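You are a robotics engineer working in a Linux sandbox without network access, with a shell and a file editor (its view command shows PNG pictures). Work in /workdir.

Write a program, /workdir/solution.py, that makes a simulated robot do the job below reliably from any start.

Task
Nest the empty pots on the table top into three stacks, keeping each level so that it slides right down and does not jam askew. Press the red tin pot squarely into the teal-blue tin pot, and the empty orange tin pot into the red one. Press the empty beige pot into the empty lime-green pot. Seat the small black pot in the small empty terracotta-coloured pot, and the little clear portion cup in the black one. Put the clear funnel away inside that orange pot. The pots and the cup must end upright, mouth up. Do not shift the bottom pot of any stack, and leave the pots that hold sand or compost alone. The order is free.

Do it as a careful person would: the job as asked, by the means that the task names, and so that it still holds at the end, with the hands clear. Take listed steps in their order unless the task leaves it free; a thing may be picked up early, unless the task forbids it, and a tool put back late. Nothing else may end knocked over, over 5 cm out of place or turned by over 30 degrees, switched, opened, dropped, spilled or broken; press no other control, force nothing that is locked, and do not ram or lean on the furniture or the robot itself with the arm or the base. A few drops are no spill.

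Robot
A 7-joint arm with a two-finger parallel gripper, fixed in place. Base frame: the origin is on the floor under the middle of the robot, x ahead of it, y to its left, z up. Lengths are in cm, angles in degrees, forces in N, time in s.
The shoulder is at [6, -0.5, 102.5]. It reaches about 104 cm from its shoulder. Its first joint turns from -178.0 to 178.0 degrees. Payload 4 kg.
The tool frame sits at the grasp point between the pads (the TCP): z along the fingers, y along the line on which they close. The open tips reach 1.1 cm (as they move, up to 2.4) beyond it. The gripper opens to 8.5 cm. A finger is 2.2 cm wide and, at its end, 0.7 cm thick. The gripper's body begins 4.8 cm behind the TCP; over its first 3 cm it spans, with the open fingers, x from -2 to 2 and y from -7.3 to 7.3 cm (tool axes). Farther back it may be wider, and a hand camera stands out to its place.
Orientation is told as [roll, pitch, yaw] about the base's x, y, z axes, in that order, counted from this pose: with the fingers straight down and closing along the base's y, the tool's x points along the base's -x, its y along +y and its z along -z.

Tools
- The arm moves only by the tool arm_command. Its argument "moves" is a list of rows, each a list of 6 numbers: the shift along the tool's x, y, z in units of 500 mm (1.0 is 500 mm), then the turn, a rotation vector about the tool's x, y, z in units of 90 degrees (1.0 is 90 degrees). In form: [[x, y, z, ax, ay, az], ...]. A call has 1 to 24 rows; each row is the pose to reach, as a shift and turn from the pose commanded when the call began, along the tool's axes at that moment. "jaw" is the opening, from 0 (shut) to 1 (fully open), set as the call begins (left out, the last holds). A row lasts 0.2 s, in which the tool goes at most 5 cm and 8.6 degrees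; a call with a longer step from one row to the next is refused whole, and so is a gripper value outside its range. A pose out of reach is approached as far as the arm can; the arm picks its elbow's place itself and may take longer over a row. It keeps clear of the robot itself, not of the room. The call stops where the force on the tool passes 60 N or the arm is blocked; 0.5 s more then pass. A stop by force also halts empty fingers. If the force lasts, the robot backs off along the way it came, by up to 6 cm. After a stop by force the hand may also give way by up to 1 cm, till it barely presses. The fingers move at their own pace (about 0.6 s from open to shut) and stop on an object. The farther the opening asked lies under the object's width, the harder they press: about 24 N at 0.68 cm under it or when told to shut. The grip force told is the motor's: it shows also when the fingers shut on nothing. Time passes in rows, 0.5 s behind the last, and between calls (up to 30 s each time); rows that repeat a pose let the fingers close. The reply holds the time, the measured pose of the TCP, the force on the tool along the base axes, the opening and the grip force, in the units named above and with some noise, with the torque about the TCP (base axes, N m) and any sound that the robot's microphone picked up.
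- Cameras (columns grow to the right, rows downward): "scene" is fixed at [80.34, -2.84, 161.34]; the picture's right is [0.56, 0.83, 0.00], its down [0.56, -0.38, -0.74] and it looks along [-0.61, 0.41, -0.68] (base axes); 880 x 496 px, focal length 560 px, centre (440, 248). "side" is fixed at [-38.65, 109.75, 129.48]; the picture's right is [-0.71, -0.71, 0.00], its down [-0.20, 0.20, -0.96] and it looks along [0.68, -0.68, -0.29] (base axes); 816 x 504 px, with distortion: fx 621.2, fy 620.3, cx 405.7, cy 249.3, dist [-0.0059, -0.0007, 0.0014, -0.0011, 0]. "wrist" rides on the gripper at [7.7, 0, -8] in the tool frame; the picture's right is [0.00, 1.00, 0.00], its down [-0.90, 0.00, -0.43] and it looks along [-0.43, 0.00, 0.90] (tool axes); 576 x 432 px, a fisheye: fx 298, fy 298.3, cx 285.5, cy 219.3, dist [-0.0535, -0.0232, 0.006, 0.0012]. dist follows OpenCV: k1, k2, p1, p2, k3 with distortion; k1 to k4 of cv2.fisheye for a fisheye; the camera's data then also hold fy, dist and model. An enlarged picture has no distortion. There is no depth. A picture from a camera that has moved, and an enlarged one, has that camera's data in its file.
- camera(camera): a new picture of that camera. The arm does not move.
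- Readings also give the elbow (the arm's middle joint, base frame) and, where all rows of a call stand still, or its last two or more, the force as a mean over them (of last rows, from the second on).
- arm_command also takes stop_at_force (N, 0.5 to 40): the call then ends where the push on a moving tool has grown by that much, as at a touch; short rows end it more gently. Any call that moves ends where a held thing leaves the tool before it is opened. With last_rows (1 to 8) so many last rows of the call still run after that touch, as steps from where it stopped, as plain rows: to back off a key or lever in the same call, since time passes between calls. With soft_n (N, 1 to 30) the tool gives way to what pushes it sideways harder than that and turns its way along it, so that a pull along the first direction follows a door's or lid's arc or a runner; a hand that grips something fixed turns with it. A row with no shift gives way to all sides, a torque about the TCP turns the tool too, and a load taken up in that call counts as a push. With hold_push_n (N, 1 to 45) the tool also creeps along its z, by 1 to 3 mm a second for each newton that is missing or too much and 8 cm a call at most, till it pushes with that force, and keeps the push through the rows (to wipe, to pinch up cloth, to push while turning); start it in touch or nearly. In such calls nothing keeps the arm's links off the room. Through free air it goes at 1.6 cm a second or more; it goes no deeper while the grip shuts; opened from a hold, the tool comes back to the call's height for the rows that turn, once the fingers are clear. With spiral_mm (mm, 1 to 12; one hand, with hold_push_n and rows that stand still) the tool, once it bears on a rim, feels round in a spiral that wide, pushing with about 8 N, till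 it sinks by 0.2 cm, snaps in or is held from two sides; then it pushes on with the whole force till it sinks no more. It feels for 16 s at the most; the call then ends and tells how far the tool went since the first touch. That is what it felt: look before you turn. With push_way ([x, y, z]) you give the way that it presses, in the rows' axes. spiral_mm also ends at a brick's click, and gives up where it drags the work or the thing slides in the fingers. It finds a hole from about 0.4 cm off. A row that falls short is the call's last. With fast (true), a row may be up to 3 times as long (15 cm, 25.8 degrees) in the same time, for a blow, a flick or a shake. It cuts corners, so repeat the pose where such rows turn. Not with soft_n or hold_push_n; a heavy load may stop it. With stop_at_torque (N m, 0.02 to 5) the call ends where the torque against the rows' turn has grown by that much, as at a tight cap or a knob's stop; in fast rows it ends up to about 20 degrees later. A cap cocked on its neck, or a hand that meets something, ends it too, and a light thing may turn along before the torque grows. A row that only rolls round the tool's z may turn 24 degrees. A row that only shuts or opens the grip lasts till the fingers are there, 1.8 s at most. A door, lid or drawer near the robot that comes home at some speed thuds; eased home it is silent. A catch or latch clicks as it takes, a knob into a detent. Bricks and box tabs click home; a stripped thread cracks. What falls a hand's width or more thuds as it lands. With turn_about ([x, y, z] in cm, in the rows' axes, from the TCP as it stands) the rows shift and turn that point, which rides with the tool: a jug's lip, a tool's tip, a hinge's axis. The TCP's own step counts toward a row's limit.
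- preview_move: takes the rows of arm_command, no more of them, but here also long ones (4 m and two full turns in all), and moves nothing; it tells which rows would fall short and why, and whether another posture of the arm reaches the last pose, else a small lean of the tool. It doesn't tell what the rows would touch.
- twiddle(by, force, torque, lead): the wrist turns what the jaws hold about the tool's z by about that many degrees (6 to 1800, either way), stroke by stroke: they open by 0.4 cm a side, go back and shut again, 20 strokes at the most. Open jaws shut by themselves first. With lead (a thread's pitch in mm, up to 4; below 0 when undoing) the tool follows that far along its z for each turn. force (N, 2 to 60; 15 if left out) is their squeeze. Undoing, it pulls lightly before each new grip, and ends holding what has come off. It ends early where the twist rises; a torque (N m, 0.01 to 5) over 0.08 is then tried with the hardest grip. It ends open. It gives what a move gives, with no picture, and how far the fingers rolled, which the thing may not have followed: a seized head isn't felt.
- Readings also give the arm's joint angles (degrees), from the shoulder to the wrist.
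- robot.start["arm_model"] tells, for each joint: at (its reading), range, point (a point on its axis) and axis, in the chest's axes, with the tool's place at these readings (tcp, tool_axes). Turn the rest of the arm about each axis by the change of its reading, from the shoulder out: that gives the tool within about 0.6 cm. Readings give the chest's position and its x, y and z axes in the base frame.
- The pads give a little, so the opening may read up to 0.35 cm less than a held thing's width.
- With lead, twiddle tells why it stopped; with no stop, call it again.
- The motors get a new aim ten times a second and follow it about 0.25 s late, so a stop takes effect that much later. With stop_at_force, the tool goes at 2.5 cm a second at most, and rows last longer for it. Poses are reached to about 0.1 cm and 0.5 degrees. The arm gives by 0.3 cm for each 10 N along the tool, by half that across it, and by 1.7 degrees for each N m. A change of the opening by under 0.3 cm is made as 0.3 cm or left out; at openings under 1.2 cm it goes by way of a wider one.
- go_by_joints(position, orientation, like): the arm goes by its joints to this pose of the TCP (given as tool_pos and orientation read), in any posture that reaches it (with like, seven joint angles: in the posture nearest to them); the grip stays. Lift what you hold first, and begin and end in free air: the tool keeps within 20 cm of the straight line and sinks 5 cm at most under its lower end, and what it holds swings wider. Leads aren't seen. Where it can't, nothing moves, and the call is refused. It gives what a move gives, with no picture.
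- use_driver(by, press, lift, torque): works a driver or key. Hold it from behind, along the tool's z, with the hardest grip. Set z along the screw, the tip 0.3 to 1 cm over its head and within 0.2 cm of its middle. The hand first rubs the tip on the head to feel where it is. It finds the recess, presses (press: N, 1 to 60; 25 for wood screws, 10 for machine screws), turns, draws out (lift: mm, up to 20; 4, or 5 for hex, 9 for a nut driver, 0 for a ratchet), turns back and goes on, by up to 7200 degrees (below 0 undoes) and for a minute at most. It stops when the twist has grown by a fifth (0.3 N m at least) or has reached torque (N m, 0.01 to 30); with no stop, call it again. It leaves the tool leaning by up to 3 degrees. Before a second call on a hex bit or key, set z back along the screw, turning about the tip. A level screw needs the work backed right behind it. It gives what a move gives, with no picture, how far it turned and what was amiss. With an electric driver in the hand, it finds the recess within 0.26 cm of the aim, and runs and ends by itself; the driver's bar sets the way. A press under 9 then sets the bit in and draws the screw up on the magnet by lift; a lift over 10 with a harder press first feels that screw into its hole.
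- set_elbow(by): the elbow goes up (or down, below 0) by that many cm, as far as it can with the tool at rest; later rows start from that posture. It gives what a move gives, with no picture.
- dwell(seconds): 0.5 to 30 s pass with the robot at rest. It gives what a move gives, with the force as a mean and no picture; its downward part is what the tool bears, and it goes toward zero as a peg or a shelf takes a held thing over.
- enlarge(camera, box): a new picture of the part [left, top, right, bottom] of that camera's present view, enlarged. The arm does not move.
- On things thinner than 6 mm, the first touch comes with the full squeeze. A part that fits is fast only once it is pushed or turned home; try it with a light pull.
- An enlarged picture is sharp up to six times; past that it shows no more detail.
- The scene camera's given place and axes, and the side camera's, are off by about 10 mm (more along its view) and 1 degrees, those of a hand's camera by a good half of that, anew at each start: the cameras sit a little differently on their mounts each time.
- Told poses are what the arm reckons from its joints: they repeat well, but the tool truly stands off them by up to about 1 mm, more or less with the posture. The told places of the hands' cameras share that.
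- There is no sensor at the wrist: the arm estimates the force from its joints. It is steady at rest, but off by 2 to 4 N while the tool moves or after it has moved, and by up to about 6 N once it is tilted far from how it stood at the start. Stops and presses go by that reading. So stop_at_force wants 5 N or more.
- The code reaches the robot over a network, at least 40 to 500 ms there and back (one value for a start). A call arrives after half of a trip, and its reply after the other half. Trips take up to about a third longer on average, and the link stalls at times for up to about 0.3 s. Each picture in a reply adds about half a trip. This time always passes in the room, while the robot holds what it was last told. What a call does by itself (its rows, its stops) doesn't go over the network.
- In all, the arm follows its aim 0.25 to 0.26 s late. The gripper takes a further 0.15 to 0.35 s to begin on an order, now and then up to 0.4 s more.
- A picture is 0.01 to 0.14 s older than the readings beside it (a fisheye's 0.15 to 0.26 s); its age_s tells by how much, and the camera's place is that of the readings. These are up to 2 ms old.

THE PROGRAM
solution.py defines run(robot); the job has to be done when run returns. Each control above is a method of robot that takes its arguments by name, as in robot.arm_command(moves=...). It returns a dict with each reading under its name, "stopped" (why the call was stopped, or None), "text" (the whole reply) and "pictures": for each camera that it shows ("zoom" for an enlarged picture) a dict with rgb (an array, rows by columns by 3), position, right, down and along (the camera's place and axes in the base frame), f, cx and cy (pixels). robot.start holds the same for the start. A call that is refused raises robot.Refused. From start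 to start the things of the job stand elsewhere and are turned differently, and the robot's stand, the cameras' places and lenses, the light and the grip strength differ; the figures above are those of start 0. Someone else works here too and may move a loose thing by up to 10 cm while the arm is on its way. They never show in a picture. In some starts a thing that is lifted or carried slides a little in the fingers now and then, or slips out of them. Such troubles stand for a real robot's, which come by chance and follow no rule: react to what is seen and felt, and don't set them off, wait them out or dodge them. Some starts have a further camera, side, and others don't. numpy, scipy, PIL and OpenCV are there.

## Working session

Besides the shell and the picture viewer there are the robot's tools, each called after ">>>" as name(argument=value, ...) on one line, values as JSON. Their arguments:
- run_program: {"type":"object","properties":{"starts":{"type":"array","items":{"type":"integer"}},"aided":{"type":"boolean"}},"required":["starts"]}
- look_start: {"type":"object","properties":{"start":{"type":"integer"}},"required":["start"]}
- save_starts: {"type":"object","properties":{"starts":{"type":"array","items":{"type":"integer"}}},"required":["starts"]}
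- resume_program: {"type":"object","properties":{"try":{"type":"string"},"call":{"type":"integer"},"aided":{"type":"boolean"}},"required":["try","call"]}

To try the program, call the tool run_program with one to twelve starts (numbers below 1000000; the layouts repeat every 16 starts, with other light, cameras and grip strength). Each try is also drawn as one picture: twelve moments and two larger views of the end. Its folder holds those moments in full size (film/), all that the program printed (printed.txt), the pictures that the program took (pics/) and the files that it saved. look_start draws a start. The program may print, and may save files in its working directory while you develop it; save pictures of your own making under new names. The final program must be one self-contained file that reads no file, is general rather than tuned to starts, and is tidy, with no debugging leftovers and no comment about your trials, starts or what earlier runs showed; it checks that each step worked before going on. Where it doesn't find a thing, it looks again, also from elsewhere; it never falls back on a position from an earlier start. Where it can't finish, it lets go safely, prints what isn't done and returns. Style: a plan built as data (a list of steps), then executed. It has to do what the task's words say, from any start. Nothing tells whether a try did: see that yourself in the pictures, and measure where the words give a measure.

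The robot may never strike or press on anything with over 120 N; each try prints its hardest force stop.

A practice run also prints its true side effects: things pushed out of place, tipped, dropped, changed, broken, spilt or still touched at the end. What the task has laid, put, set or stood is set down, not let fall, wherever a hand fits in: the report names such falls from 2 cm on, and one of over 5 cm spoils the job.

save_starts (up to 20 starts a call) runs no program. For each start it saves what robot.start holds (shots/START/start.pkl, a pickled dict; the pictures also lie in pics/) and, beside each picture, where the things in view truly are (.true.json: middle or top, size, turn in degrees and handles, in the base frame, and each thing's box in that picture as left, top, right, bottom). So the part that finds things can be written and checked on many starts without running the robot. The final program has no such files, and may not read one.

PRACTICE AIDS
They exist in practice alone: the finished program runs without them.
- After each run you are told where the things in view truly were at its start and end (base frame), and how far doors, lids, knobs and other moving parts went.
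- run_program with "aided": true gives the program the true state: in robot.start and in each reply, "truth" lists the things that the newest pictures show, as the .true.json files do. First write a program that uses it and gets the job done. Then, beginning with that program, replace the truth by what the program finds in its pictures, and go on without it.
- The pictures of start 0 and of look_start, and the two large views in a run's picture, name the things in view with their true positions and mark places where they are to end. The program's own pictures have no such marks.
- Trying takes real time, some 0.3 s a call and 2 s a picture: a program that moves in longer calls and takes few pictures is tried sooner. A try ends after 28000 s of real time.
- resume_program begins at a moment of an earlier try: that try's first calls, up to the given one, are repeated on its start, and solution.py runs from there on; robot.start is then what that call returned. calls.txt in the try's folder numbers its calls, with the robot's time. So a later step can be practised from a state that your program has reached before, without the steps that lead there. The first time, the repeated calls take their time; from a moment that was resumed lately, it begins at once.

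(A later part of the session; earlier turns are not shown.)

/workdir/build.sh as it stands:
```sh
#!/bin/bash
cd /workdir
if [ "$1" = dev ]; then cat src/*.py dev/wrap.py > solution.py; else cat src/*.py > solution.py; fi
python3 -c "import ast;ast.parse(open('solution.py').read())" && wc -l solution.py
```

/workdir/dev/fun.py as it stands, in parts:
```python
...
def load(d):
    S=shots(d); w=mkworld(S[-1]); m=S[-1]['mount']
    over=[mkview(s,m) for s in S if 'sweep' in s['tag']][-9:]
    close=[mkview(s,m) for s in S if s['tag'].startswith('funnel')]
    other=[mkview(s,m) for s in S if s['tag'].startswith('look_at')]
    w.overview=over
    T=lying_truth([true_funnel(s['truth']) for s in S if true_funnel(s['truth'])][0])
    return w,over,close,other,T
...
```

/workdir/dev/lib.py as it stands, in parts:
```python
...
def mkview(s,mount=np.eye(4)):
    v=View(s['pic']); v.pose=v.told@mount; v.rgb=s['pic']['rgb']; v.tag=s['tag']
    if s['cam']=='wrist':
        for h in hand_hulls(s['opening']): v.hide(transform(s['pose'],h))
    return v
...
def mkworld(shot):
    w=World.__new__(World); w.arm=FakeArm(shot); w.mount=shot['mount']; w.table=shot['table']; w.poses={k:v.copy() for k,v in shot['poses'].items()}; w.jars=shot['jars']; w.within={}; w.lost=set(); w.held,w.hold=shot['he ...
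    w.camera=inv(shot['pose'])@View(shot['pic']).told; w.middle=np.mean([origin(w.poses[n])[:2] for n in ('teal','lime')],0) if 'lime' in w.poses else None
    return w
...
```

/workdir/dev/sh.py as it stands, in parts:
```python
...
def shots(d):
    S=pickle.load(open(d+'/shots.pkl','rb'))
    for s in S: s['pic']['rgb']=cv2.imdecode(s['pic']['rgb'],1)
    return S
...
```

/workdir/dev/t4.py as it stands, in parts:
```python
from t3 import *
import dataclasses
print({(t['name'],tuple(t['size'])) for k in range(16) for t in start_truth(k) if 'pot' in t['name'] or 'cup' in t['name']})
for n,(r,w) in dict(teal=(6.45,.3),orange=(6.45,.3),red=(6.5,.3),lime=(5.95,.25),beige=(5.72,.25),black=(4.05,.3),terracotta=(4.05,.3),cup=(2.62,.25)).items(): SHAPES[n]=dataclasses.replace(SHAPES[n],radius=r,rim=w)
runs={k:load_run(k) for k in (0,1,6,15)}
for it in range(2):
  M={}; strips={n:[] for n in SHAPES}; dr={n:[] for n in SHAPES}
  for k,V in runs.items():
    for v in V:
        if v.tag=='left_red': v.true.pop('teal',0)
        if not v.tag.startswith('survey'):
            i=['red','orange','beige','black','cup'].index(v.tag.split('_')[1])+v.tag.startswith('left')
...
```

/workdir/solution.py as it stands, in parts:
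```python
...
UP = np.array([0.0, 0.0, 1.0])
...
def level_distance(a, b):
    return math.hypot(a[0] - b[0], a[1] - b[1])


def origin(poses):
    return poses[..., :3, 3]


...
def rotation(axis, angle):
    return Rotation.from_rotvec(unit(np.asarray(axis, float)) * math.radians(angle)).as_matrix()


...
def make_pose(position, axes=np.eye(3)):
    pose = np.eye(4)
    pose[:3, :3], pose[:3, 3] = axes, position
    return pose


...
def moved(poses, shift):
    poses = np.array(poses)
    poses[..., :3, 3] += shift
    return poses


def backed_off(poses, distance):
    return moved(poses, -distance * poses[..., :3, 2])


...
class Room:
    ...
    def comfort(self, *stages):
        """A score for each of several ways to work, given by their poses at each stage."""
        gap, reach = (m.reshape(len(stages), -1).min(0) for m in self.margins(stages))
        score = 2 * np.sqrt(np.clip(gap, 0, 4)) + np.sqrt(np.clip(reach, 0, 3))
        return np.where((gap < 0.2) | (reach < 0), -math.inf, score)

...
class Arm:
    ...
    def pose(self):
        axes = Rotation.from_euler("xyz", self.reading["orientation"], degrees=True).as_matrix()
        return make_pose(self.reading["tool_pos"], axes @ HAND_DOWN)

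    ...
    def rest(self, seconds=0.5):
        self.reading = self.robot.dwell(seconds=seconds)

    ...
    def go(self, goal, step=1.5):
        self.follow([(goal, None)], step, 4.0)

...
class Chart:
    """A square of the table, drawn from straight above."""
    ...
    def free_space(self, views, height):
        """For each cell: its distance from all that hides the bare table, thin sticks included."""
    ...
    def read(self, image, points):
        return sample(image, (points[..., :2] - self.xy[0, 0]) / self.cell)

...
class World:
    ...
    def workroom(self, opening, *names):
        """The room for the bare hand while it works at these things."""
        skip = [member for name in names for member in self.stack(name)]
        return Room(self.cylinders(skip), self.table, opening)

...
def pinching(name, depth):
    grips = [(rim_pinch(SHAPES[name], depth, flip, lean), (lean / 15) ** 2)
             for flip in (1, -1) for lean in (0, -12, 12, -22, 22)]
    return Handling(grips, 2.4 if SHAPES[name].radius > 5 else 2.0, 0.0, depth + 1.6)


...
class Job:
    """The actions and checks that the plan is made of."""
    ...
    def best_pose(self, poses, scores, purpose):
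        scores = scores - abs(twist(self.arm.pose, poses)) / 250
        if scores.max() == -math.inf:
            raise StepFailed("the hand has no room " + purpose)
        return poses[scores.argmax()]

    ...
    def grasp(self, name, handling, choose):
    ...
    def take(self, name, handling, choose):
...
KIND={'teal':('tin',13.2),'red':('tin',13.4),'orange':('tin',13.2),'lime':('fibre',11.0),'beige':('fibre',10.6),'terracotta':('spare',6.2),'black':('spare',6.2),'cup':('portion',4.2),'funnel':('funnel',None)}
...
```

View /workdir/runs/031_start62/film.png

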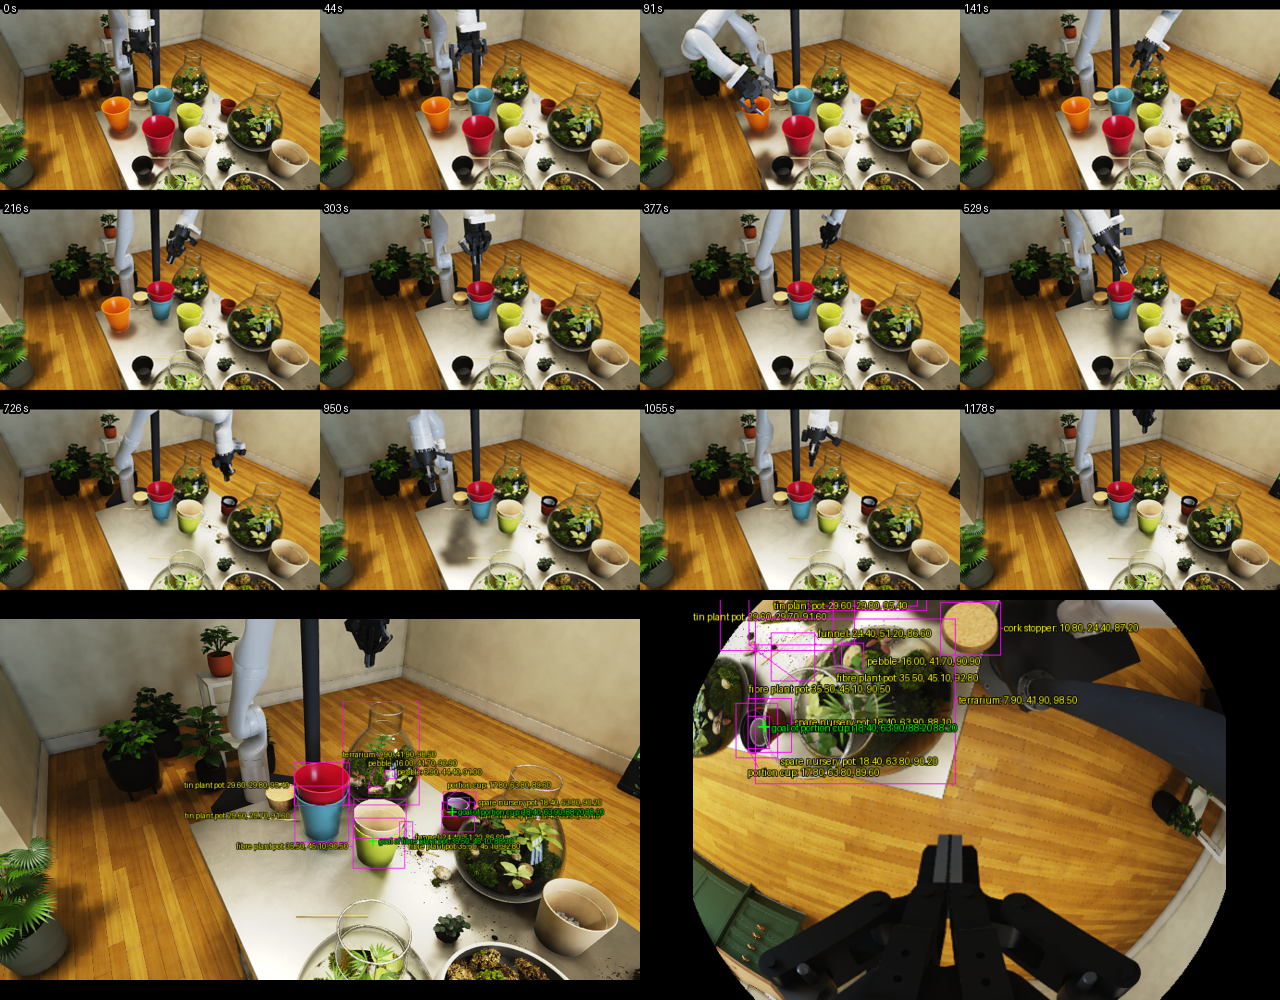

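```bash
cd /workdir && cat > dev/e1.py <<'E'
exec(open('/workdir/dev/fun.py').read())
S=shots('runs/031_start62'); ims=[]
for i in (24,25):
    s=S[i]; v=mkview(s,s['mount']); ims.append(v.rgb[...,::-1])
g=[i for i,s in enumerate(S) if 'sweep' in s['tag']][9:18]
w=mkworld(S[g[-1]]); views=[mkview(S[i],w.mount) for i in g]
chart=Chart(w.middle,45,0.3); sp=chart.free_space(views,w.table)
print([ (p,float(chart.read(sp,np.array([p]))[0])) for p in ((49.7,17.6),(42.7,11.9),(46,21))])
cv2.imwrite('v/a.png',np.hstack(ims))
E
python3 dev/e1.py
cat > dev/slip.py <<'E'

# ---- dev: pinch a pot at a chosen side and lift it
def _run(robot):
    job=Job(robot); w,arm=job.world,job.arm
    s=pickle.load(open(f'/workdir/runs/{DEV_RUN}/shots.pkl','rb'))[DEV_SHOT]
    w.mount,w.table,w.poses,w.jars=s['mount'],s['table'],dict(s['poses']),s['jars']
    h=pinching(DEV_THING,DEV_DEPTH); arm.go(backed_off(arm.pose,5))
    def choose():
        poses=np.array([w.poses[DEV_THING]@make_pose(0,rotation(UP,DEV_SIDE))@g for g,_ in h.grips[::5]])
        return job.best_pose(poses,w.workroom(2.4,DEV_THING).comfort(poses),'x')
    try: job.take(DEV_THING,h,choose); print('held')
    except StepFailed as e: print(e,arm.reading['tool_pos'])
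    print(origin(w.poses[DEV_THING]))
    for _ in range(2):
        r=robot.camera(camera='scene'); print(r.get('time'),[(t['centre'],t['tilt']) for t in r['truth'] if t['name'].startswith(KIND[DEV_THING][0])]); arm.rest(2)
E
cat > dev/sb.sh <<'E'
#!/bin/bash
cd /workdir; ./build.sh dev; echo "DEV_RUN,DEV_SHOT,DEV_THING,DEV_DEPTH,DEV_SIDE='$1',$2,'$3',$4,$5" >> solution.py; cat dev/slip.py >> solution.py
E
chmod +x dev/sb.sh; dev/sb.sh 031_start62 25 orange 1.8 150
```

```text
[((49.7, 17.6), 7.567470073699951), ((42.7, 11.9), 8.489649772644043), ((46, 21), 12.550272941589355)]
1710 solution.py
```

View /workdir/v/a.png

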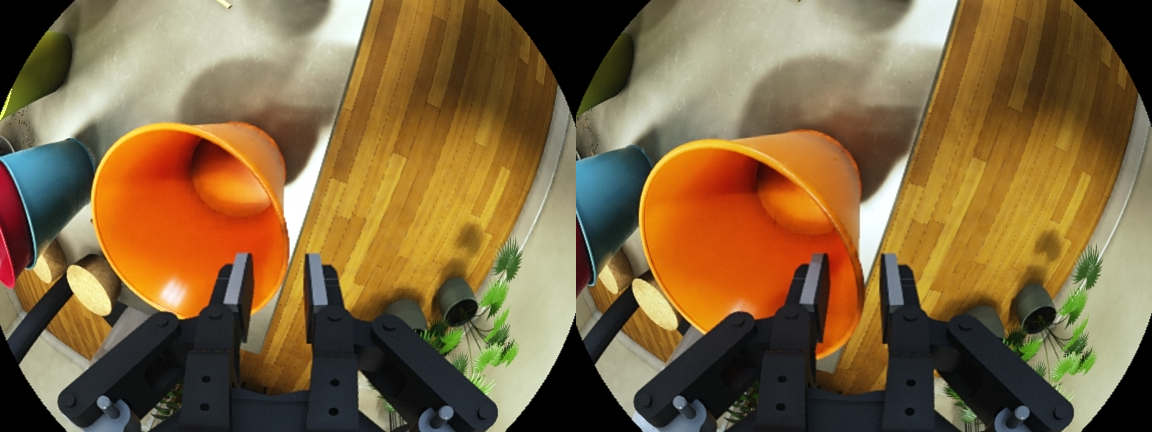

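>>> resume_program(try="runs/031_start62", call=97, aided=true)

```text
start 62: the program ran to its end; ended at 258 s after 12 calls; force stops 0; side effects: stock pot tipped; stock pot was not pressed home; picture: runs/032_start62/film.png
truly, at the start (base frame, cm): tin plant pot middle [51.0, 34.8, 91.7], turned -25.0 degrees; tin plant pot middle [29.7, 29.7, 91.6], turned 135.0 degrees; tin plant pot middle [42.7, 11.9, 91.6], turned -113.0 degrees; fibre plant pot middle [49.9, 51.1, 90.3], turned 135.0 degrees; fibre plant pot middle [35.4, 45.3, 90.5], turned 135.0 degrees; spare nursery pot middle [65.1, 32.5, 88.1], turned 135.0 degrees; spare nursery pot middle [18.4, 63.6, 88.1], turned 135.0 degrees; portion cup middle [11.3, 58.0, 87.1], turned 135.0 degrees; funnel middle [24.4, 51.2, 86.6], turned 100.0 degrees; planting stick middle [28.9, 15.6, 85.2], turned 99.0 degrees; cork stopper middle [21.3, 15.6, 87.2], turned -175.0 degrees; pebble middle [16.0, 41.7, 90.9], turned -57.0 degrees; cork stopper middle [10.8, 24.4, 87.2], turned 135.0 degrees; planting stick middle [55.7, 39.2, 85.2], turned 105.0 degrees; terrarium middle [7.9, 41.9, 98.5], turned 135.0 degrees; pebble middle [21.3, 50.1, 85.9], turned 173.0 degrees
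truly, at the end (base frame, cm): tin plant pot middle [29.5, 29.9, 95.4], turned -97.0 degrees; tin plant pot middle [29.5, 29.9, 91.6], turned 136.0 degrees; tin plant pot middle [42.0, 22.2, 92.9], turned -122.0 degrees; fibre plant pot middle [49.9, 51.1, 90.3], turned 135.0 degrees; fibre plant pot middle [35.4, 45.3, 90.5], turned 135.0 degrees; spare nursery pot middle [65.1, 32.5, 88.1], turned 135.0 degrees; spare nursery pot middle [18.4, 63.6, 88.1], turned 135.0 degrees; portion cup middle [11.3, 58.0, 87.1], turned 135.0 degrees; funnel middle [24.4, 51.2, 86.6], turned 100.0 degrees; planting stick middle [28.9, 15.6, 85.2], turned 99.0 degrees; planting stick middle [55.7, 39.2, 85.2], turned 105.0 degrees; cork stopper middle [21.3, 15.6, 87.2], turned -175.0 degrees; pebble middle [16.0, 41.7, 90.9], turned -57.0 degrees; cork stopper middle [10.8, 24.4, 87.2], turned 135.0 degrees; planting stick middle [30.3, 53.2, 85.2], turned 78.0 degrees; moss scrap middle [32.4, 55.8, 85.4], turned -156.0 degrees
the move was stopped: stopped in row 8: the held thing left the tool; the commanded pose is now the measured one [44.51, 20.58, 105.98]
[49.71715155 17.65285035 98.34436086]
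r=robot.camera(camera='scene'); print(r.get('time'),[(t['centre'],t['tilt']) for t in r['truth'] if t['name'].startswith(KIND[DEV_THING][0])]); arm.rest(2)
  File "solution.py", line 1662, in g
    w=ST['world']; p=r['pictures']['wrist']
                     ~~~~~~~~~~~~~^^^^^^^^^
KeyError: 'wrist'
```

```bash
cd /workdir && python3 - <<'E'
s=open('dev/slip.py').read()
s=s[:s.index("    try: job.take")]+'''    import dataclasses
    h=dataclasses.replace(h,**globals().get('DEV_H',{}))
    job.grasp(DEV_THING,h,choose); print('w',arm.opening,arm.reading['finger_force'])
    def show():
        r=robot.r.camera(camera='scene'); print(r.get('time'),[(t['centre'],t['tilt']) for t in r['truth'] if t['name'].startswith(KIND[DEV_THING][0]) and level_distance(t['centre'],origin(w.poses[DEV_THING]))<16])
    z=arm.pose[2,3]
    try: arm.go(moved(arm.pose,globals().get('DEV_LIFT',7)*UP),globals().get('DEV_V',1.0)); print('held')
    except StepFailed as e: print(str(e)[22:40],round(arm.pose[2,3]-z,1))
    show(); show(); arm.rest(2); show()
'''
open('dev/slip.py','w').write(s)
s=open('dev/sb.sh').read().replace('>> solution.py; cat','>> solution.py; echo "$6" >> solution.py; cat'); open('dev/sb.sh','w').write(s)
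E
dev/sb.sh 031_start62 25 orange 3.5 100
```

```text
1710 solution.py
```

>>> resume_program(try="runs/031_start62", call=97, aided=true)

```text
start 62: the program ran to its end; ended at 264 s after 15 calls; force stops 0; side effects: stock pot is still touched; picture: runs/033_start62/film.png
truly, at the start (base frame, cm): tin plant pot middle [51.0, 34.8, 91.7], turned -25.0 degrees; tin plant pot middle [29.7, 29.7, 91.6], turned 135.0 degrees; tin plant pot middle [42.7, 11.9, 91.6], turned -113.0 degrees; fibre plant pot middle [49.9, 51.1, 90.3], turned 135.0 degrees; fibre plant pot middle [35.4, 45.3, 90.5], turned 135.0 degrees; spare nursery pot middle [65.1, 32.5, 88.1], turned 135.0 degrees; spare nursery pot middle [18.4, 63.6, 88.1], turned 135.0 degrees; portion cup middle [11.3, 58.0, 87.1], turned 135.0 degrees; funnel middle [24.4, 51.2, 86.6], turned 100.0 degrees; planting stick middle [28.9, 15.6, 85.2], turned 99.0 degrees; cork stopper middle [21.3, 15.6, 87.2], turned -175.0 degrees; pebble middle [16.0, 41.7, 90.9], turned -57.0 degrees; cork stopper middle [10.8, 24.4, 87.2], turned 135.0 degrees; planting stick middle [55.7, 39.2, 85.2], turned 105.0 degrees; terrarium middle [7.9, 41.9, 98.5], turned 135.0 degrees; pebble middle [21.3, 50.1, 85.9], turned 173.0 degrees
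truly, at the end (base frame, cm): tin plant pot middle [29.6, 29.8, 95.4], turned -98.0 degrees; tin plant pot middle [29.6, 29.7, 91.6], turned 135.0 degrees; tin plant pot middle [49.7, 17.6, 98.5], turned -113.0 degrees; fibre plant pot middle [49.9, 51.1, 90.3], turned 135.0 degrees; fibre plant pot middle [35.4, 45.3, 90.5], turned 135.0 degrees; spare nursery pot middle [65.1, 32.5, 88.1], turned 135.0 degrees; spare nursery pot middle [18.4, 63.6, 88.1], turned 135.0 degrees; portion cup middle [11.3, 58.0, 87.1], turned 135.0 degrees; funnel middle [24.4, 51.2, 86.6], turned 100.0 degrees; planting stick middle [55.7, 39.2, 85.2], turned 105.0 degrees; planting stick middle [28.9, 15.6, 85.2], turned 99.0 degrees; cork stopper middle [21.3, 15.6, 87.2], turned -175.0 degrees; pebble middle [76.5, 46.6, 91.0], turned -92.0 degrees; terrarium middle [75.2, 49.1, 98.5], turned 135.0 degrees; planting stick middle [30.3, 53.2, 85.2], turned 78.0 degrees; pebble middle [16.0, 41.7, 90.9], turned -57.0 degrees
w 0.48 30.6
held
None [([49.7, 17.6, 98.5], 2)]
None [([49.7, 17.6, 98.5], 2)]
None [([49.7, 17.6, 98.5], 2)]
```

```bash
cd /workdir && dev/sb.sh 031_start62 25 orange 1.8 100 "DEV_V=0.3"
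```

```text
1710 solution.py
```

>>> resume_program(try="runs/031_start62", call=97, aided=true)

```text
start 62: the program ran to its end; ended at 267 s after 16 calls; force stops 0; side effects: stock pot is still touched; picture: runs/034_start62/film.png
truly, at the start (base frame, cm): tin plant pot middle [51.0, 34.8, 91.7], turned -25.0 degrees; tin plant pot middle [29.7, 29.7, 91.6], turned 135.0 degrees; tin plant pot middle [42.7, 11.9, 91.6], turned -113.0 degrees; fibre plant pot middle [49.9, 51.1, 90.3], turned 135.0 degrees; fibre plant pot middle [35.4, 45.3, 90.5], turned 135.0 degrees; spare nursery pot middle [65.1, 32.5, 88.1], turned 135.0 degrees; spare nursery pot middle [18.4, 63.6, 88.1], turned 135.0 degrees; portion cup middle [11.3, 58.0, 87.1], turned 135.0 degrees; funnel middle [24.4, 51.2, 86.6], turned 100.0 degrees; planting stick middle [28.9, 15.6, 85.2], turned 99.0 degrees; cork stopper middle [21.3, 15.6, 87.2], turned -175.0 degrees; pebble middle [16.0, 41.7, 90.9], turned -57.0 degrees; cork stopper middle [10.8, 24.4, 87.2], turned 135.0 degrees; planting stick middle [55.7, 39.2, 85.2], turned 105.0 degrees; terrarium middle [7.9, 41.9, 98.5], turned 135.0 degrees; pebble middle [21.3, 50.1, 85.9], turned 173.0 degrees
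truly, at the end (base frame, cm): tin plant pot middle [29.6, 29.8, 95.4], turned -98.0 degrees; tin plant pot middle [29.6, 29.7, 91.6], turned 135.0 degrees; tin plant pot middle [49.6, 17.5, 98.5], turned -115.0 degrees; fibre plant pot middle [49.9, 51.1, 90.3], turned 135.0 degrees; fibre plant pot middle [35.4, 45.3, 90.5], turned 135.0 degrees; spare nursery pot middle [65.1, 32.5, 88.1], turned 135.0 degrees; spare nursery pot middle [18.4, 63.6, 88.1], turned 135.0 degrees; portion cup middle [11.3, 58.0, 87.1], turned 135.0 degrees; funnel middle [24.4, 51.2, 86.6], turned 100.0 degrees; planting stick middle [55.7, 39.2, 85.2], turned 105.0 degrees; planting stick middle [28.9, 15.6, 85.2], turned 99.0 degrees; cork stopper middle [21.3, 15.6, 87.2], turned -175.0 degrees; pebble middle [76.5, 46.6, 91.0], turned -92.0 degrees; terrarium middle [75.2, 49.1, 98.5], turned 135.0 degrees; pebble middle [16.0, 41.7, 90.9], turned -57.0 degrees; planting stick middle [30.3, 53.2, 85.2], turned 78.0 degrees
w 0.44 29.7
held
None [([49.6, 17.5, 98.5], 1)]
None [([49.6, 17.5, 98.5], 1)]
None [([49.6, 17.5, 98.5], 1)]
```

```bash
cd /workdir && ls && wc -l src/*.py && cat build.sh && cat src/10_head.py src/20_arm.py
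```

```text
build.sh
dev
mont.py
pics
runs
shots
solution.py
src
start0
tab.py
v
  202 src/10_head.py
  269 src/20_arm.py
  370 src/30_vision.py
  370 src/40_world.py
  416 src/50_job.py
 1627 total
#!/bin/bash
cd /workdir
if [ "$1" = dev ]; then cat src/*.py dev/wrap.py > solution.py; else cat src/*.py > solution.py; fi
python3 -c "import ast;ast.parse(open('solution.py').read())" && wc -l solution.py
"""Nest the empty pots into three stacks and put the funnel away in the orange one.

The wrist camera is calibrated on the pots' rims and then finds everything.  A pot
is pinched by its wall, measured in the hand, levelled, lowered and pressed home.
The hand fits deep into a pot only when nearly shut, so the funnel is first stood
on its mouth and then lowered in by its spout.

Lengths are in cm, angles in degrees, forces in N; a pose is a 4 x 4 matrix in the
base frame.
"""
import contextlib
import functools
import itertools
import math
from dataclasses import dataclass
from typing import Callable

import cv2
import numpy as np
from numpy.linalg import inv, norm
from scipy.optimize import least_squares
from scipy.spatial.transform import Rotation


@dataclass(frozen=True)
class Shape:
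    """An upright, tapered pot."""
    radius: float       # outside of the rim
    rim: float          # width of the rim
    wall: float         # radius of the wall's middle, at the top
    foot: float         # radius at the bottom
    height: float
    taper: float        # lean of the wall


NAMES = {"teal": "teal-blue tin pot", "red": "red tin pot", "orange": "orange tin pot",
         "lime": "lime-green pot", "beige": "beige pot", "terracotta": "terracotta-coloured pot",
         "black": "black pot", "cup": "portion cup", "funnel": "funnel"}
SHAPES = {
    "teal": Shape(6.52, 0.3, 5.95, 4.55, 13.2, 6.8),
    "red": Shape(6.66, 0.3, 6.14, 4.6, 13.4, 6.8),
    "orange": Shape(6.56, 0.3, 6.0, 4.55, 13.2, 6.8),
    "lime": Shape(5.95, 0.25, 5.62, 4.35, 11.0, 7.5),
    "beige": Shape(5.77, 0.25, 5.52, 4.3, 10.6, 7.5),
    "terracotta": Shape(4.03, 0.3, 3.55, 2.75, 6.2, 8.0),
    "black": Shape(4.03, 0.3, 3.55, 2.75, 6.2, 8.0),
    "cup": Shape(2.72, 0.25, 2.42, 1.8, 4.2, 9.0),
}
COLOURS = {     # ranges of hue, saturation and value
    "teal": ((165, 208), (0.22, 1), (0.08, 1)),
    "red": ((-22, 2), (0.6, 1), (0.15, 1)),
    "orange": ((8, 42), (0.78, 1), (0.45, 1)),
    "lime": ((52, 80), (0.45, 1), (0.3, 1)),
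    "beige": ((28, 54), (0.18, 0.66), (0.35, 1)),
    "terracotta": ((2, 24), (0.55, 1), (0.08, 0.75)),
    "black": ((0, 360), (0, 0.62), (0, 0.35)),
    "cup": ((0, 360), (0, 0.35), (0.35, 1)),
    "funnel": ((0, 360), (0, 0.5), (0.2, 1)),
    "terrarium": ((45, 125), (0.35, 1), (0.05, 0.9)),
}
FUNNEL_LENGTH = 8.0
FUNNEL_PROFILE = ((0.0, 3.0), (0.5, 3.0), (4.3, 0.52), (8.0, 0.39))   # (from the mouth, radius)
FUNNEL_REST = 19.0      # lying on its side, it points this far down to the spout
# A glass terrarium as steps of (radius, top).
JAR_PROFILE = ((11.3, 9), (11.1, 10), (10.8, 11), (10.5, 12), (10.1, 13), (9.6, 14), (9.1, 15), (8.5, 16),
               (7.9, 17), (7.3, 18), (6.6, 20), (5.3, 22), (4.6, 27.2))
CLUTTER_HEIGHT = 6.0    # corks, pebbles and sticks stay under this

UP = np.array([0.0, 0.0, 1.0])
HAND_DOWN = np.diag([-1.0, 1.0, -1.0])
SHOULDER = np.array([6.0, 0.0, 102.5])
UPPER_ARM, FOREARM, WRIST_TO_TCP = 42.08, 31.43, 30.95
MAST_AZIMUTH = 110.0    # farther left, the upper arm meets the robot's own mast
FULL_OPENING = 8.5


class StepFailed(Exception):
    """This attempt at a step did not work."""


# ------------------------------------------------------------------ geometry

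def sin(angle):
    return np.sin(np.radians(angle))


def cos(angle):
    return np.cos(np.radians(angle))


def unit(v):
    return v / np.maximum(norm(v, axis=-1, keepdims=True), 1e-9)


def heading(angle):
    """Level unit vector(s) at this azimuth."""
    return np.stack([cos(angle), sin(angle), np.zeros(np.shape(angle))], -1)


def azimuth(v):
    return math.degrees(math.atan2(v[1], v[0]))


def angle_between(a, b):
    return np.degrees(np.arccos(np.clip((unit(a) * unit(b)).sum(-1), -1, 1)))


def level_distance(a, b):
    return math.hypot(a[0] - b[0], a[1] - b[1])


def origin(poses):
    return poses[..., :3, 3]


def tilt(pose):
    return angle_between(pose[:3, 2], UP)


def rotation(axis, angle):
    return Rotation.from_rotvec(unit(np.asarray(axis, float)) * math.radians(angle)).as_matrix()


def rotation_onto(a, b):
    """The smallest rotation that takes direction a to direction b."""
    return rotation(np.cross(a, b), angle_between(a, b))


def make_pose(position, axes=np.eye(3)):
    pose = np.eye(4)
    pose[:3, :3], pose[:3, 3] = axes, position
    return pose


def tool_axes(y, z):
    return np.stack([np.cross(y, z), y, z], 1)


def moved(poses, shift):
    poses = np.array(poses)
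    poses[..., :3, 3] += shift
    return poses


def backed_off(poses, distance):
    return moved(poses, -distance * poses[..., :3, 2])


def all_round(pose):
    """The pose turned about its own z, in steps of 10 degrees."""
    return pose @ np.array([make_pose(0, rotation(UP, angle)) for angle in range(0, 360, 10)])


def leaning(angle):
    """A turn about y, as a pose."""
    return make_pose(0, rotation((0, 1, 0), angle))


def transform(poses, points):
    """These points as one pose, or each of many, places them."""
    shift = origin(poses) if poses.ndim == 2 else origin(poses)[:, None]
    return points @ np.swapaxes(poses[..., :3, :3], -1, -2) + shift


def pose_gap(a, b):
    """Distance and angle between two poses."""
    turn = Rotation.from_matrix(a[:3, :3].T @ b[:3, :3]).magnitude()
    return norm(a[:3, 3] - b[:3, 3]), math.degrees(turn)


def twist(a, b):
    """The part of the turn from pose a to pose(s) b that is about the vertical."""
    _, _, z, w = Rotation.from_matrix(b[..., :3, :3] @ a[:3, :3].T).as_quat().T
    return (2 * np.degrees(np.arctan2(z, w)) + 180) % 360 - 180


def around_robot(distance, angle, height):
    return SHOULDER * [1, 1, 0] + distance * heading(angle) + height * UP


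def bearing(pose):
    """The azimuth at which the pose lies from the shoulder."""
    return azimuth(origin(pose) - SHOULDER)


def interpolate(a, b, step, turn, spin=None):
    """Poses from a (left out) to b on an arc round the robot; spin is the turn about the vertical."""
    spin = twist(a, b) if spin is None else spin
    rest = Rotation.from_matrix((rotation(UP, spin) @ a[:3, :3]).T @ b[:3, :3]).as_rotvec()
    whole_turn = abs(spin) + math.degrees(norm(rest))
    count = max(1, math.ceil(pose_gap(a, b)[0] / step), math.ceil(whole_turn / turn))
    t = np.arange(1, count + 1)[:, None] / count
    first, last = (np.array([level_distance(origin(pose), SHOULDER), bearing(pose), pose[2, 3]])
                   for pose in (a, b))
    distance, angle, height = (first + t * (last - first)).T
    poses = np.tile(np.eye(4), (count, 1, 1))
    poses[:, :3, 3] = around_robot(distance[:, None], angle, height[:, None])
    poses[:, :3, :3] = (Rotation.from_rotvec(t * UP * math.radians(spin)).as_matrix()
                        @ a[:3, :3] @ Rotation.from_rotvec(t * rest).as_matrix())
    return poses


# ------------------------------------------------------- the arm and its room

def link_angle(opening):
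    return math.degrees(math.asin((opening / 2 - 0.57) / 5.75))


def tip_reach(opening):
    """How far the finger tips stand out beyond the TCP."""
    return 1.1 + 5.75 * (cos(link_angle(opening)) - cos(40))


def hand_spheres(opening):
    """The hand and wrist as spheres (x, y, z, radius) in the tool frame."""
    half, tip, crank = opening / 2, tip_reach(opening), 33.2 - link_angle(opening)
    low = np.array([half + 2.55, tip - 5.1])
    high = np.array([3.06 + 3.17 * cos(crank), -8.35 + 3.17 * sin(crank)])
    spheres = [(0, 0, -7, 2.6), (8.2, 0, -10.2, 2.1), (-4.1, 0, -10.4, 2.6), (0, 0, -13.5, 4.1),
               (0, 0, -17, 4.2), (0, 0, -21, 4.5), (0, 0, -25, 4.8), (0, 0, -WRIST_TO_TCP, 5.6)]
    for side in (-1, 1):
        spheres += [(x, side * (half + 0.6), tip - back, 0.75)
                    for x in (-0.45, 0.45) for back in (0.7, 2.0, 3.4)]
        spheres += [(0, side * y, z, 1.3) for y, z in (low, (low + high) / 2, high)]
        spheres += [(0, side * 2.3, -9, 2.4), (5.5, side * 2.5, -15.8, 2.4)]
    return np.array(spheres, float)


def posture(poses):
    """Wrist and elbow (held high) for each pose, and the room (cm) left to the joints' limits."""
    x, z = poses[:, :3, 0], poses[:, :3, 2]
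    wrist = poses[:, :3, 3] - WRIST_TO_TCP * z
    span = norm(wrist - SHOULDER, axis=1, keepdims=True)
    out = (wrist - SHOULDER) / span
    along = np.minimum((UPPER_ARM ** 2 - FOREARM ** 2 + span ** 2) / (2 * span), UPPER_ARM)
    above = unit(UP - out * out[:, 2:])
    elbow = SHOULDER + along * out + np.sqrt(UPPER_ARM ** 2 - along ** 2) * above
    forearm = unit(wrist - elbow)
    side = unit(np.cross(out, above))
    bend_axis = unit(np.cross(z, forearm))
    joint1 = np.degrees(np.arctan2(out[:, 1], out[:, 0]))
    joint2 = 90 - angle_between(elbow - SHOULDER, out * [1, 1, 0])
    joint5 = angle_between(bend_axis, side)
    joint6 = angle_between(forearm, z)
    joint7 = angle_between(x, np.cross(bend_axis, z))
    room = np.min([73.0 - span[:, 0], (MAST_AZIMUTH - joint1) / 3, (joint2 - 5) / 2, (135 - joint5) / 4,
                   (115 - joint6) / 2, (joint6 - 15) / 4, (165 - joint7) / 4], axis=0)
    return wrist, elbow, room


class Room:
    """Upright cylinders (x, y, radius, top) on a floor, and a hand that moves among them."""

    def __init__(self, cylinders, floor, opening, load=None):
        self.cylinders = np.array(cylinders, float).reshape(-1, 4)
        self.floor = floor
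        self.loaded = load is not None
        self.spheres = hand_spheres(opening)
        if self.loaded:
            self.spheres = np.vstack([self.spheres, load])

    def distance(self, points, floor):
        """How far each point is from the nearby cylinders and from a floor at this height."""
        gap = points[..., 2] - floor
        flat, axes = points.reshape(-1, 3)[:, :2], self.cylinders[:, :2]
        off = norm(axes - np.clip(axes, flat.min(0), flat.max(0)), axis=1)
        for x, y, radius, top in self.cylinders[off < self.cylinders[:, 2] + 10]:
            beside = np.hypot(points[..., 0] - x, points[..., 1] - y) - radius
            over = points[..., 2] - top
            gap = np.minimum(gap, np.hypot(np.maximum(beside, 0), np.maximum(over, 0))
                             + np.minimum(np.maximum(beside, over), 0))
        return gap

    def margins(self, poses):
        """For each pose: its distance from all obstacles and its room to the joints' limits."""
        poses = np.asarray(poses).reshape(-1, 4, 4)
        wrist, elbow, reach = posture(poses)
        forearm = wrist[:, None] + np.linspace(0.15, 1, 7)[:, None] * (elbow - wrist)[:, None]
        centres = np.concatenate([transform(poses, self.spheres[:, :3]), forearm], 1)
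        radii = np.concatenate([self.spheres[:, 3], np.full(7, 4.8)])
        return (self.distance(centres, self.floor) - radii).min(1), reach

    def comfort(self, *stages):
        """A score for each of several ways to work, given by their poses at each stage."""
        gap, reach = (m.reshape(len(stages), -1).min(0) for m in self.margins(stages))
        score = 2 * np.sqrt(np.clip(gap, 0, 4)) + np.sqrt(np.clip(reach, 0, 3))
        return np.where((gap < 0.2) | (reach < 0), -math.inf, score)

    def _leg(self, a, b, least):
        """Cost and poses of the straight way from a to b, turning the way the wrist allows."""
        short = twist(a, b)
        for spin in (short, short - math.copysign(360, short)):
            poses = interpolate(a, b, 2.0, 6.0, spin)
            if posture(poses)[2].min() < least[1]:
                continue
            gap, reach = self.margins(poses)
            if gap.min() >= least[0]:
                tight = 1.5 * np.maximum(4 - gap, 0) ** 2 + np.maximum(2 - reach, 0) ** 2
                return (1 + tight).sum(), (b, spin)
        return math.inf, None

    def _waypoints(self, pose):
        """Poses above this one and shifted; an empty hand may also point down or outward."""
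        out = heading(bearing(pose))
        ways = [pose[:3, 2]] + [out * sin(lean) - UP * cos(lean) for lean in (8, 28) if not self.loaded]
        shifts = ((0, 0), (-5, 0), (-12, 0), (6, 0), (13, 0), (-4, 9), (-4, -9))
        poses = np.array([make_pose(origin(pose) + rise * UP + ahead * out + aside * np.cross(UP, out),
                                    rotation_onto(pose[:3, 2], way) @ pose[:3, :3])
                          for rise in (0, 4, 8, 13, 18, 24) for ahead, aside in shifts for way in ways])
        return [pose, *poses[self.comfort(poses) > 0]]

    def route(self, start, goal):
        """A list of (pose, spin) that leads clear of everything to the goal, or None."""
        gap, reach = self.margins([start, goal])
        least = (min(0.5, gap[0] - 0.1, max(gap[1] - 0.1, 0.1)), min(0.0, reach[0] - 0.1))
        cost, leg = self._leg(start, goal, least)
        best = (cost, [leg])
        if cost < 1.3 * len(interpolate(start, goal, 2.0, 6.0)) + 2:
            return best[1]
        firsts = [(*self._leg(start, via, least), via) for via in self._waypoints(start)]
        lasts = [(*self._leg(via, goal, least), via) for via in self._waypoints(goal)]
        pairs = [(a[0] + b[0] + norm(a[2][:3, 3] - b[2][:3, 3]) / 2, a, b)
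                 for a in firsts if a[1] for b in lasts if b[1]]
        pairs.sort(key=lambda pair: pair[0])
        for tried, (bound, first, last) in enumerate(pairs):
            if bound >= best[0] or (tried > 400 and best[0] < math.inf):
                break
            cost, leg = self._leg(first[2], last[2], least)
            if first[0] + cost + last[0] < best[0]:
                best = (first[0] + cost + last[0], [first[1], leg, last[1]])
        return best[1] if best[0] < math.inf else None


class Arm:
    """Moves of the tool to poses in the base frame."""

    def __init__(self, robot):
        self.robot = robot
        self.reading = robot.start

    @property
    def pose(self):
        axes = Rotation.from_euler("xyz", self.reading["orientation"], degrees=True).as_matrix()
        return make_pose(self.reading["tool_pos"], axes @ HAND_DOWN)

    @property
    def opening(self):
        return self.reading["gripper_width"]

    def send(self, poses, **options):
        """One call through these poses; tells whether it was stopped on the way."""
        steps = inv(self.pose) @ np.asarray(poses)
        turns = Rotation.from_matrix(steps[:, :3, :3]).as_rotvec() / (math.pi / 2)
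        rows = np.hstack([steps[:, :3, 3] / 50, turns])
        try:
            self.reading = self.robot.arm_command(moves=rows.tolist(), **options)
        except self.robot.Refused as refusal:
            raise StepFailed(f"the move was refused: {refusal}") from refusal
        return bool(self.reading["stopped"])

    def rest(self, seconds=0.5):
        self.reading = self.robot.dwell(seconds=seconds)

    def unfold(self):
        """Go up and out by the joints, into the posture that the planning counts on."""
        angle = bearing(self.pose)
        with contextlib.suppress(self.robot.Refused):
            self.reading = self.robot.go_by_joints(
                position=around_robot(48, angle, self.pose[2, 3] + 4).tolist(),
                orientation=[0, 14, angle - math.copysign(180, angle)], like=[angle, 17, 0, 52, 0, 97, 0])

    def follow(self, legs, step=3.0, turn=6.0):
        """Go through free air along legs of (pose, spin) and come to rest at their end."""
        poses = [self.pose]
        for goal, spin in legs:
            poses += list(interpolate(poses[-1], goal, step, turn, spin))
        done = 1
        while done < len(poses):
            chunk = poses[done:done + 22]
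            done += len(chunk)
            self._arrive(chunk, step, turn)
        if pose_gap(self.pose, poses[-1])[0] > 0.12:
            self._arrive([poses[-1]], step, turn)

    def _arrive(self, poses, step, turn):
        goal = poses[-1]
        for _ in range(3):
            if self.send(list(poses) + [poses[-1]]):
                raise StepFailed("the move was stopped: " + self.reading["stopped"])
            distance, angle = pose_gap(self.pose, goal)
            if distance < 0.6 and angle < 1.5:
                return
            self.rest()
            distance, angle = pose_gap(self.pose, goal)
            if distance > 6 or angle > 20:
                break
            poses = interpolate(self.pose, goal, step, turn)
        raise StepFailed("the arm fell short of its aim")

    def go(self, goal, step=1.5):
        self.follow([(goal, None)], step, 4.0)

    def travel(self, goal, room):
        """Go to the goal by a route that keeps clear of everything in the room."""
        legs = room.route(self.pose, goal)
        if legs is None:
            raise StepFailed("there is no clear way")
        self.follow(legs, *((2.0, 5.0) if room.loaded else (3.5, 7.0)))
        self.raise_elbow()

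    def raise_elbow(self):
        off = posture(self.pose[None])[1][0] - self.reading["elbow"]
        if norm(off) > 8:
            with contextlib.suppress(self.robot.Refused):
                self.reading = self.robot.set_elbow(by=float(off[2]))

    def feel(self, goal):
        """Go slowly toward the goal; tells whether the tool met something well short of it."""
        for _ in range(2):      # the force is only an estimate, so one stop may be a false one
            poses = interpolate(self.pose, goal, 0.3, 2.0)
            stopped = any(self.send(poses[i:i + 24], stop_at_force=6.0) for i in range(0, len(poses), 24))
            if not stopped or pose_gap(self.pose, goal)[0] < 0.5:
                return False
        return True

    def press_down(self, force):
        way = self.pose[:3, :3].T @ -UP
        self.send([self.pose] * 10, hold_push_n=force, push_way=way.tolist())

    def set_jaw(self, opening):
        self.send([self.pose] * 4, jaw=float(np.clip(opening / FULL_OPENING, 0, 1)))


def rim_pinch(shape, depth, flip, lean):
    """The tool's pose, in the frame of the mouth's middle, for pinching a pot's wall."""
    out = heading(0)
    down = -(UP * cos(shape.taper) + out * sin(shape.taper))
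    normal = out * cos(shape.taper) - UP * sin(shape.taper)
    axes = tool_axes(flip * normal, down) @ rotation((0, 1, 0), lean)
    tips = out * shape.wall + down * (depth - 0.8 * abs(sin(lean)))
    return make_pose(tips - tip_reach(0.5) * axes[:, 2], axes)


def centred_grip(height, lean=0.0, roll=0.0):
    """The tool's pose, in a body's frame, with the shut tips on its axis at this height."""
    axes = HAND_DOWN @ rotation((1, 0, 0), roll) @ rotation((0, 1, 0), lean)
    return make_pose(UP * height - tip_reach(0.5) * axes[:, 2], axes)


def lying_grip(along, beyond, opening, lean, roll=0.0, flip=1):
    """The tool's pose, in the lying funnel's frame, across a point of its axis; it leans to the spout."""
    down = np.array([cos(lean - FUNNEL_REST), 0, -sin(lean - FUNNEL_REST)])
    grip = make_pose(UP * along + down * (beyond - tip_reach(opening)), tool_axes(flip * heading(-90), down))
    return make_pose(0, rotation(UP, roll)) @ grip


def body_spheres(name):
    """Small spheres over a thing, in its own frame."""
    if name == "funnel":
        profile = FUNNEL_PROFILE
    else:
        shape = SHAPES[name]
        profile = ((-0.3, shape.radius), (-shape.height / 2, (shape.radius + shape.foot) / 2),
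                   (0.3 - shape.height, shape.foot))
    ring = heading(np.arange(0, 360, 30))
    points = np.vstack([ring * max(radius - 0.3, 0) + UP * height for height, radius in profile])
    return np.hstack([points, np.full((len(points), 1), 0.4)])


def placed(pose, spheres):
    return np.hstack([transform(pose, spheres[:, :3]), spheres[:, 3:]])
```

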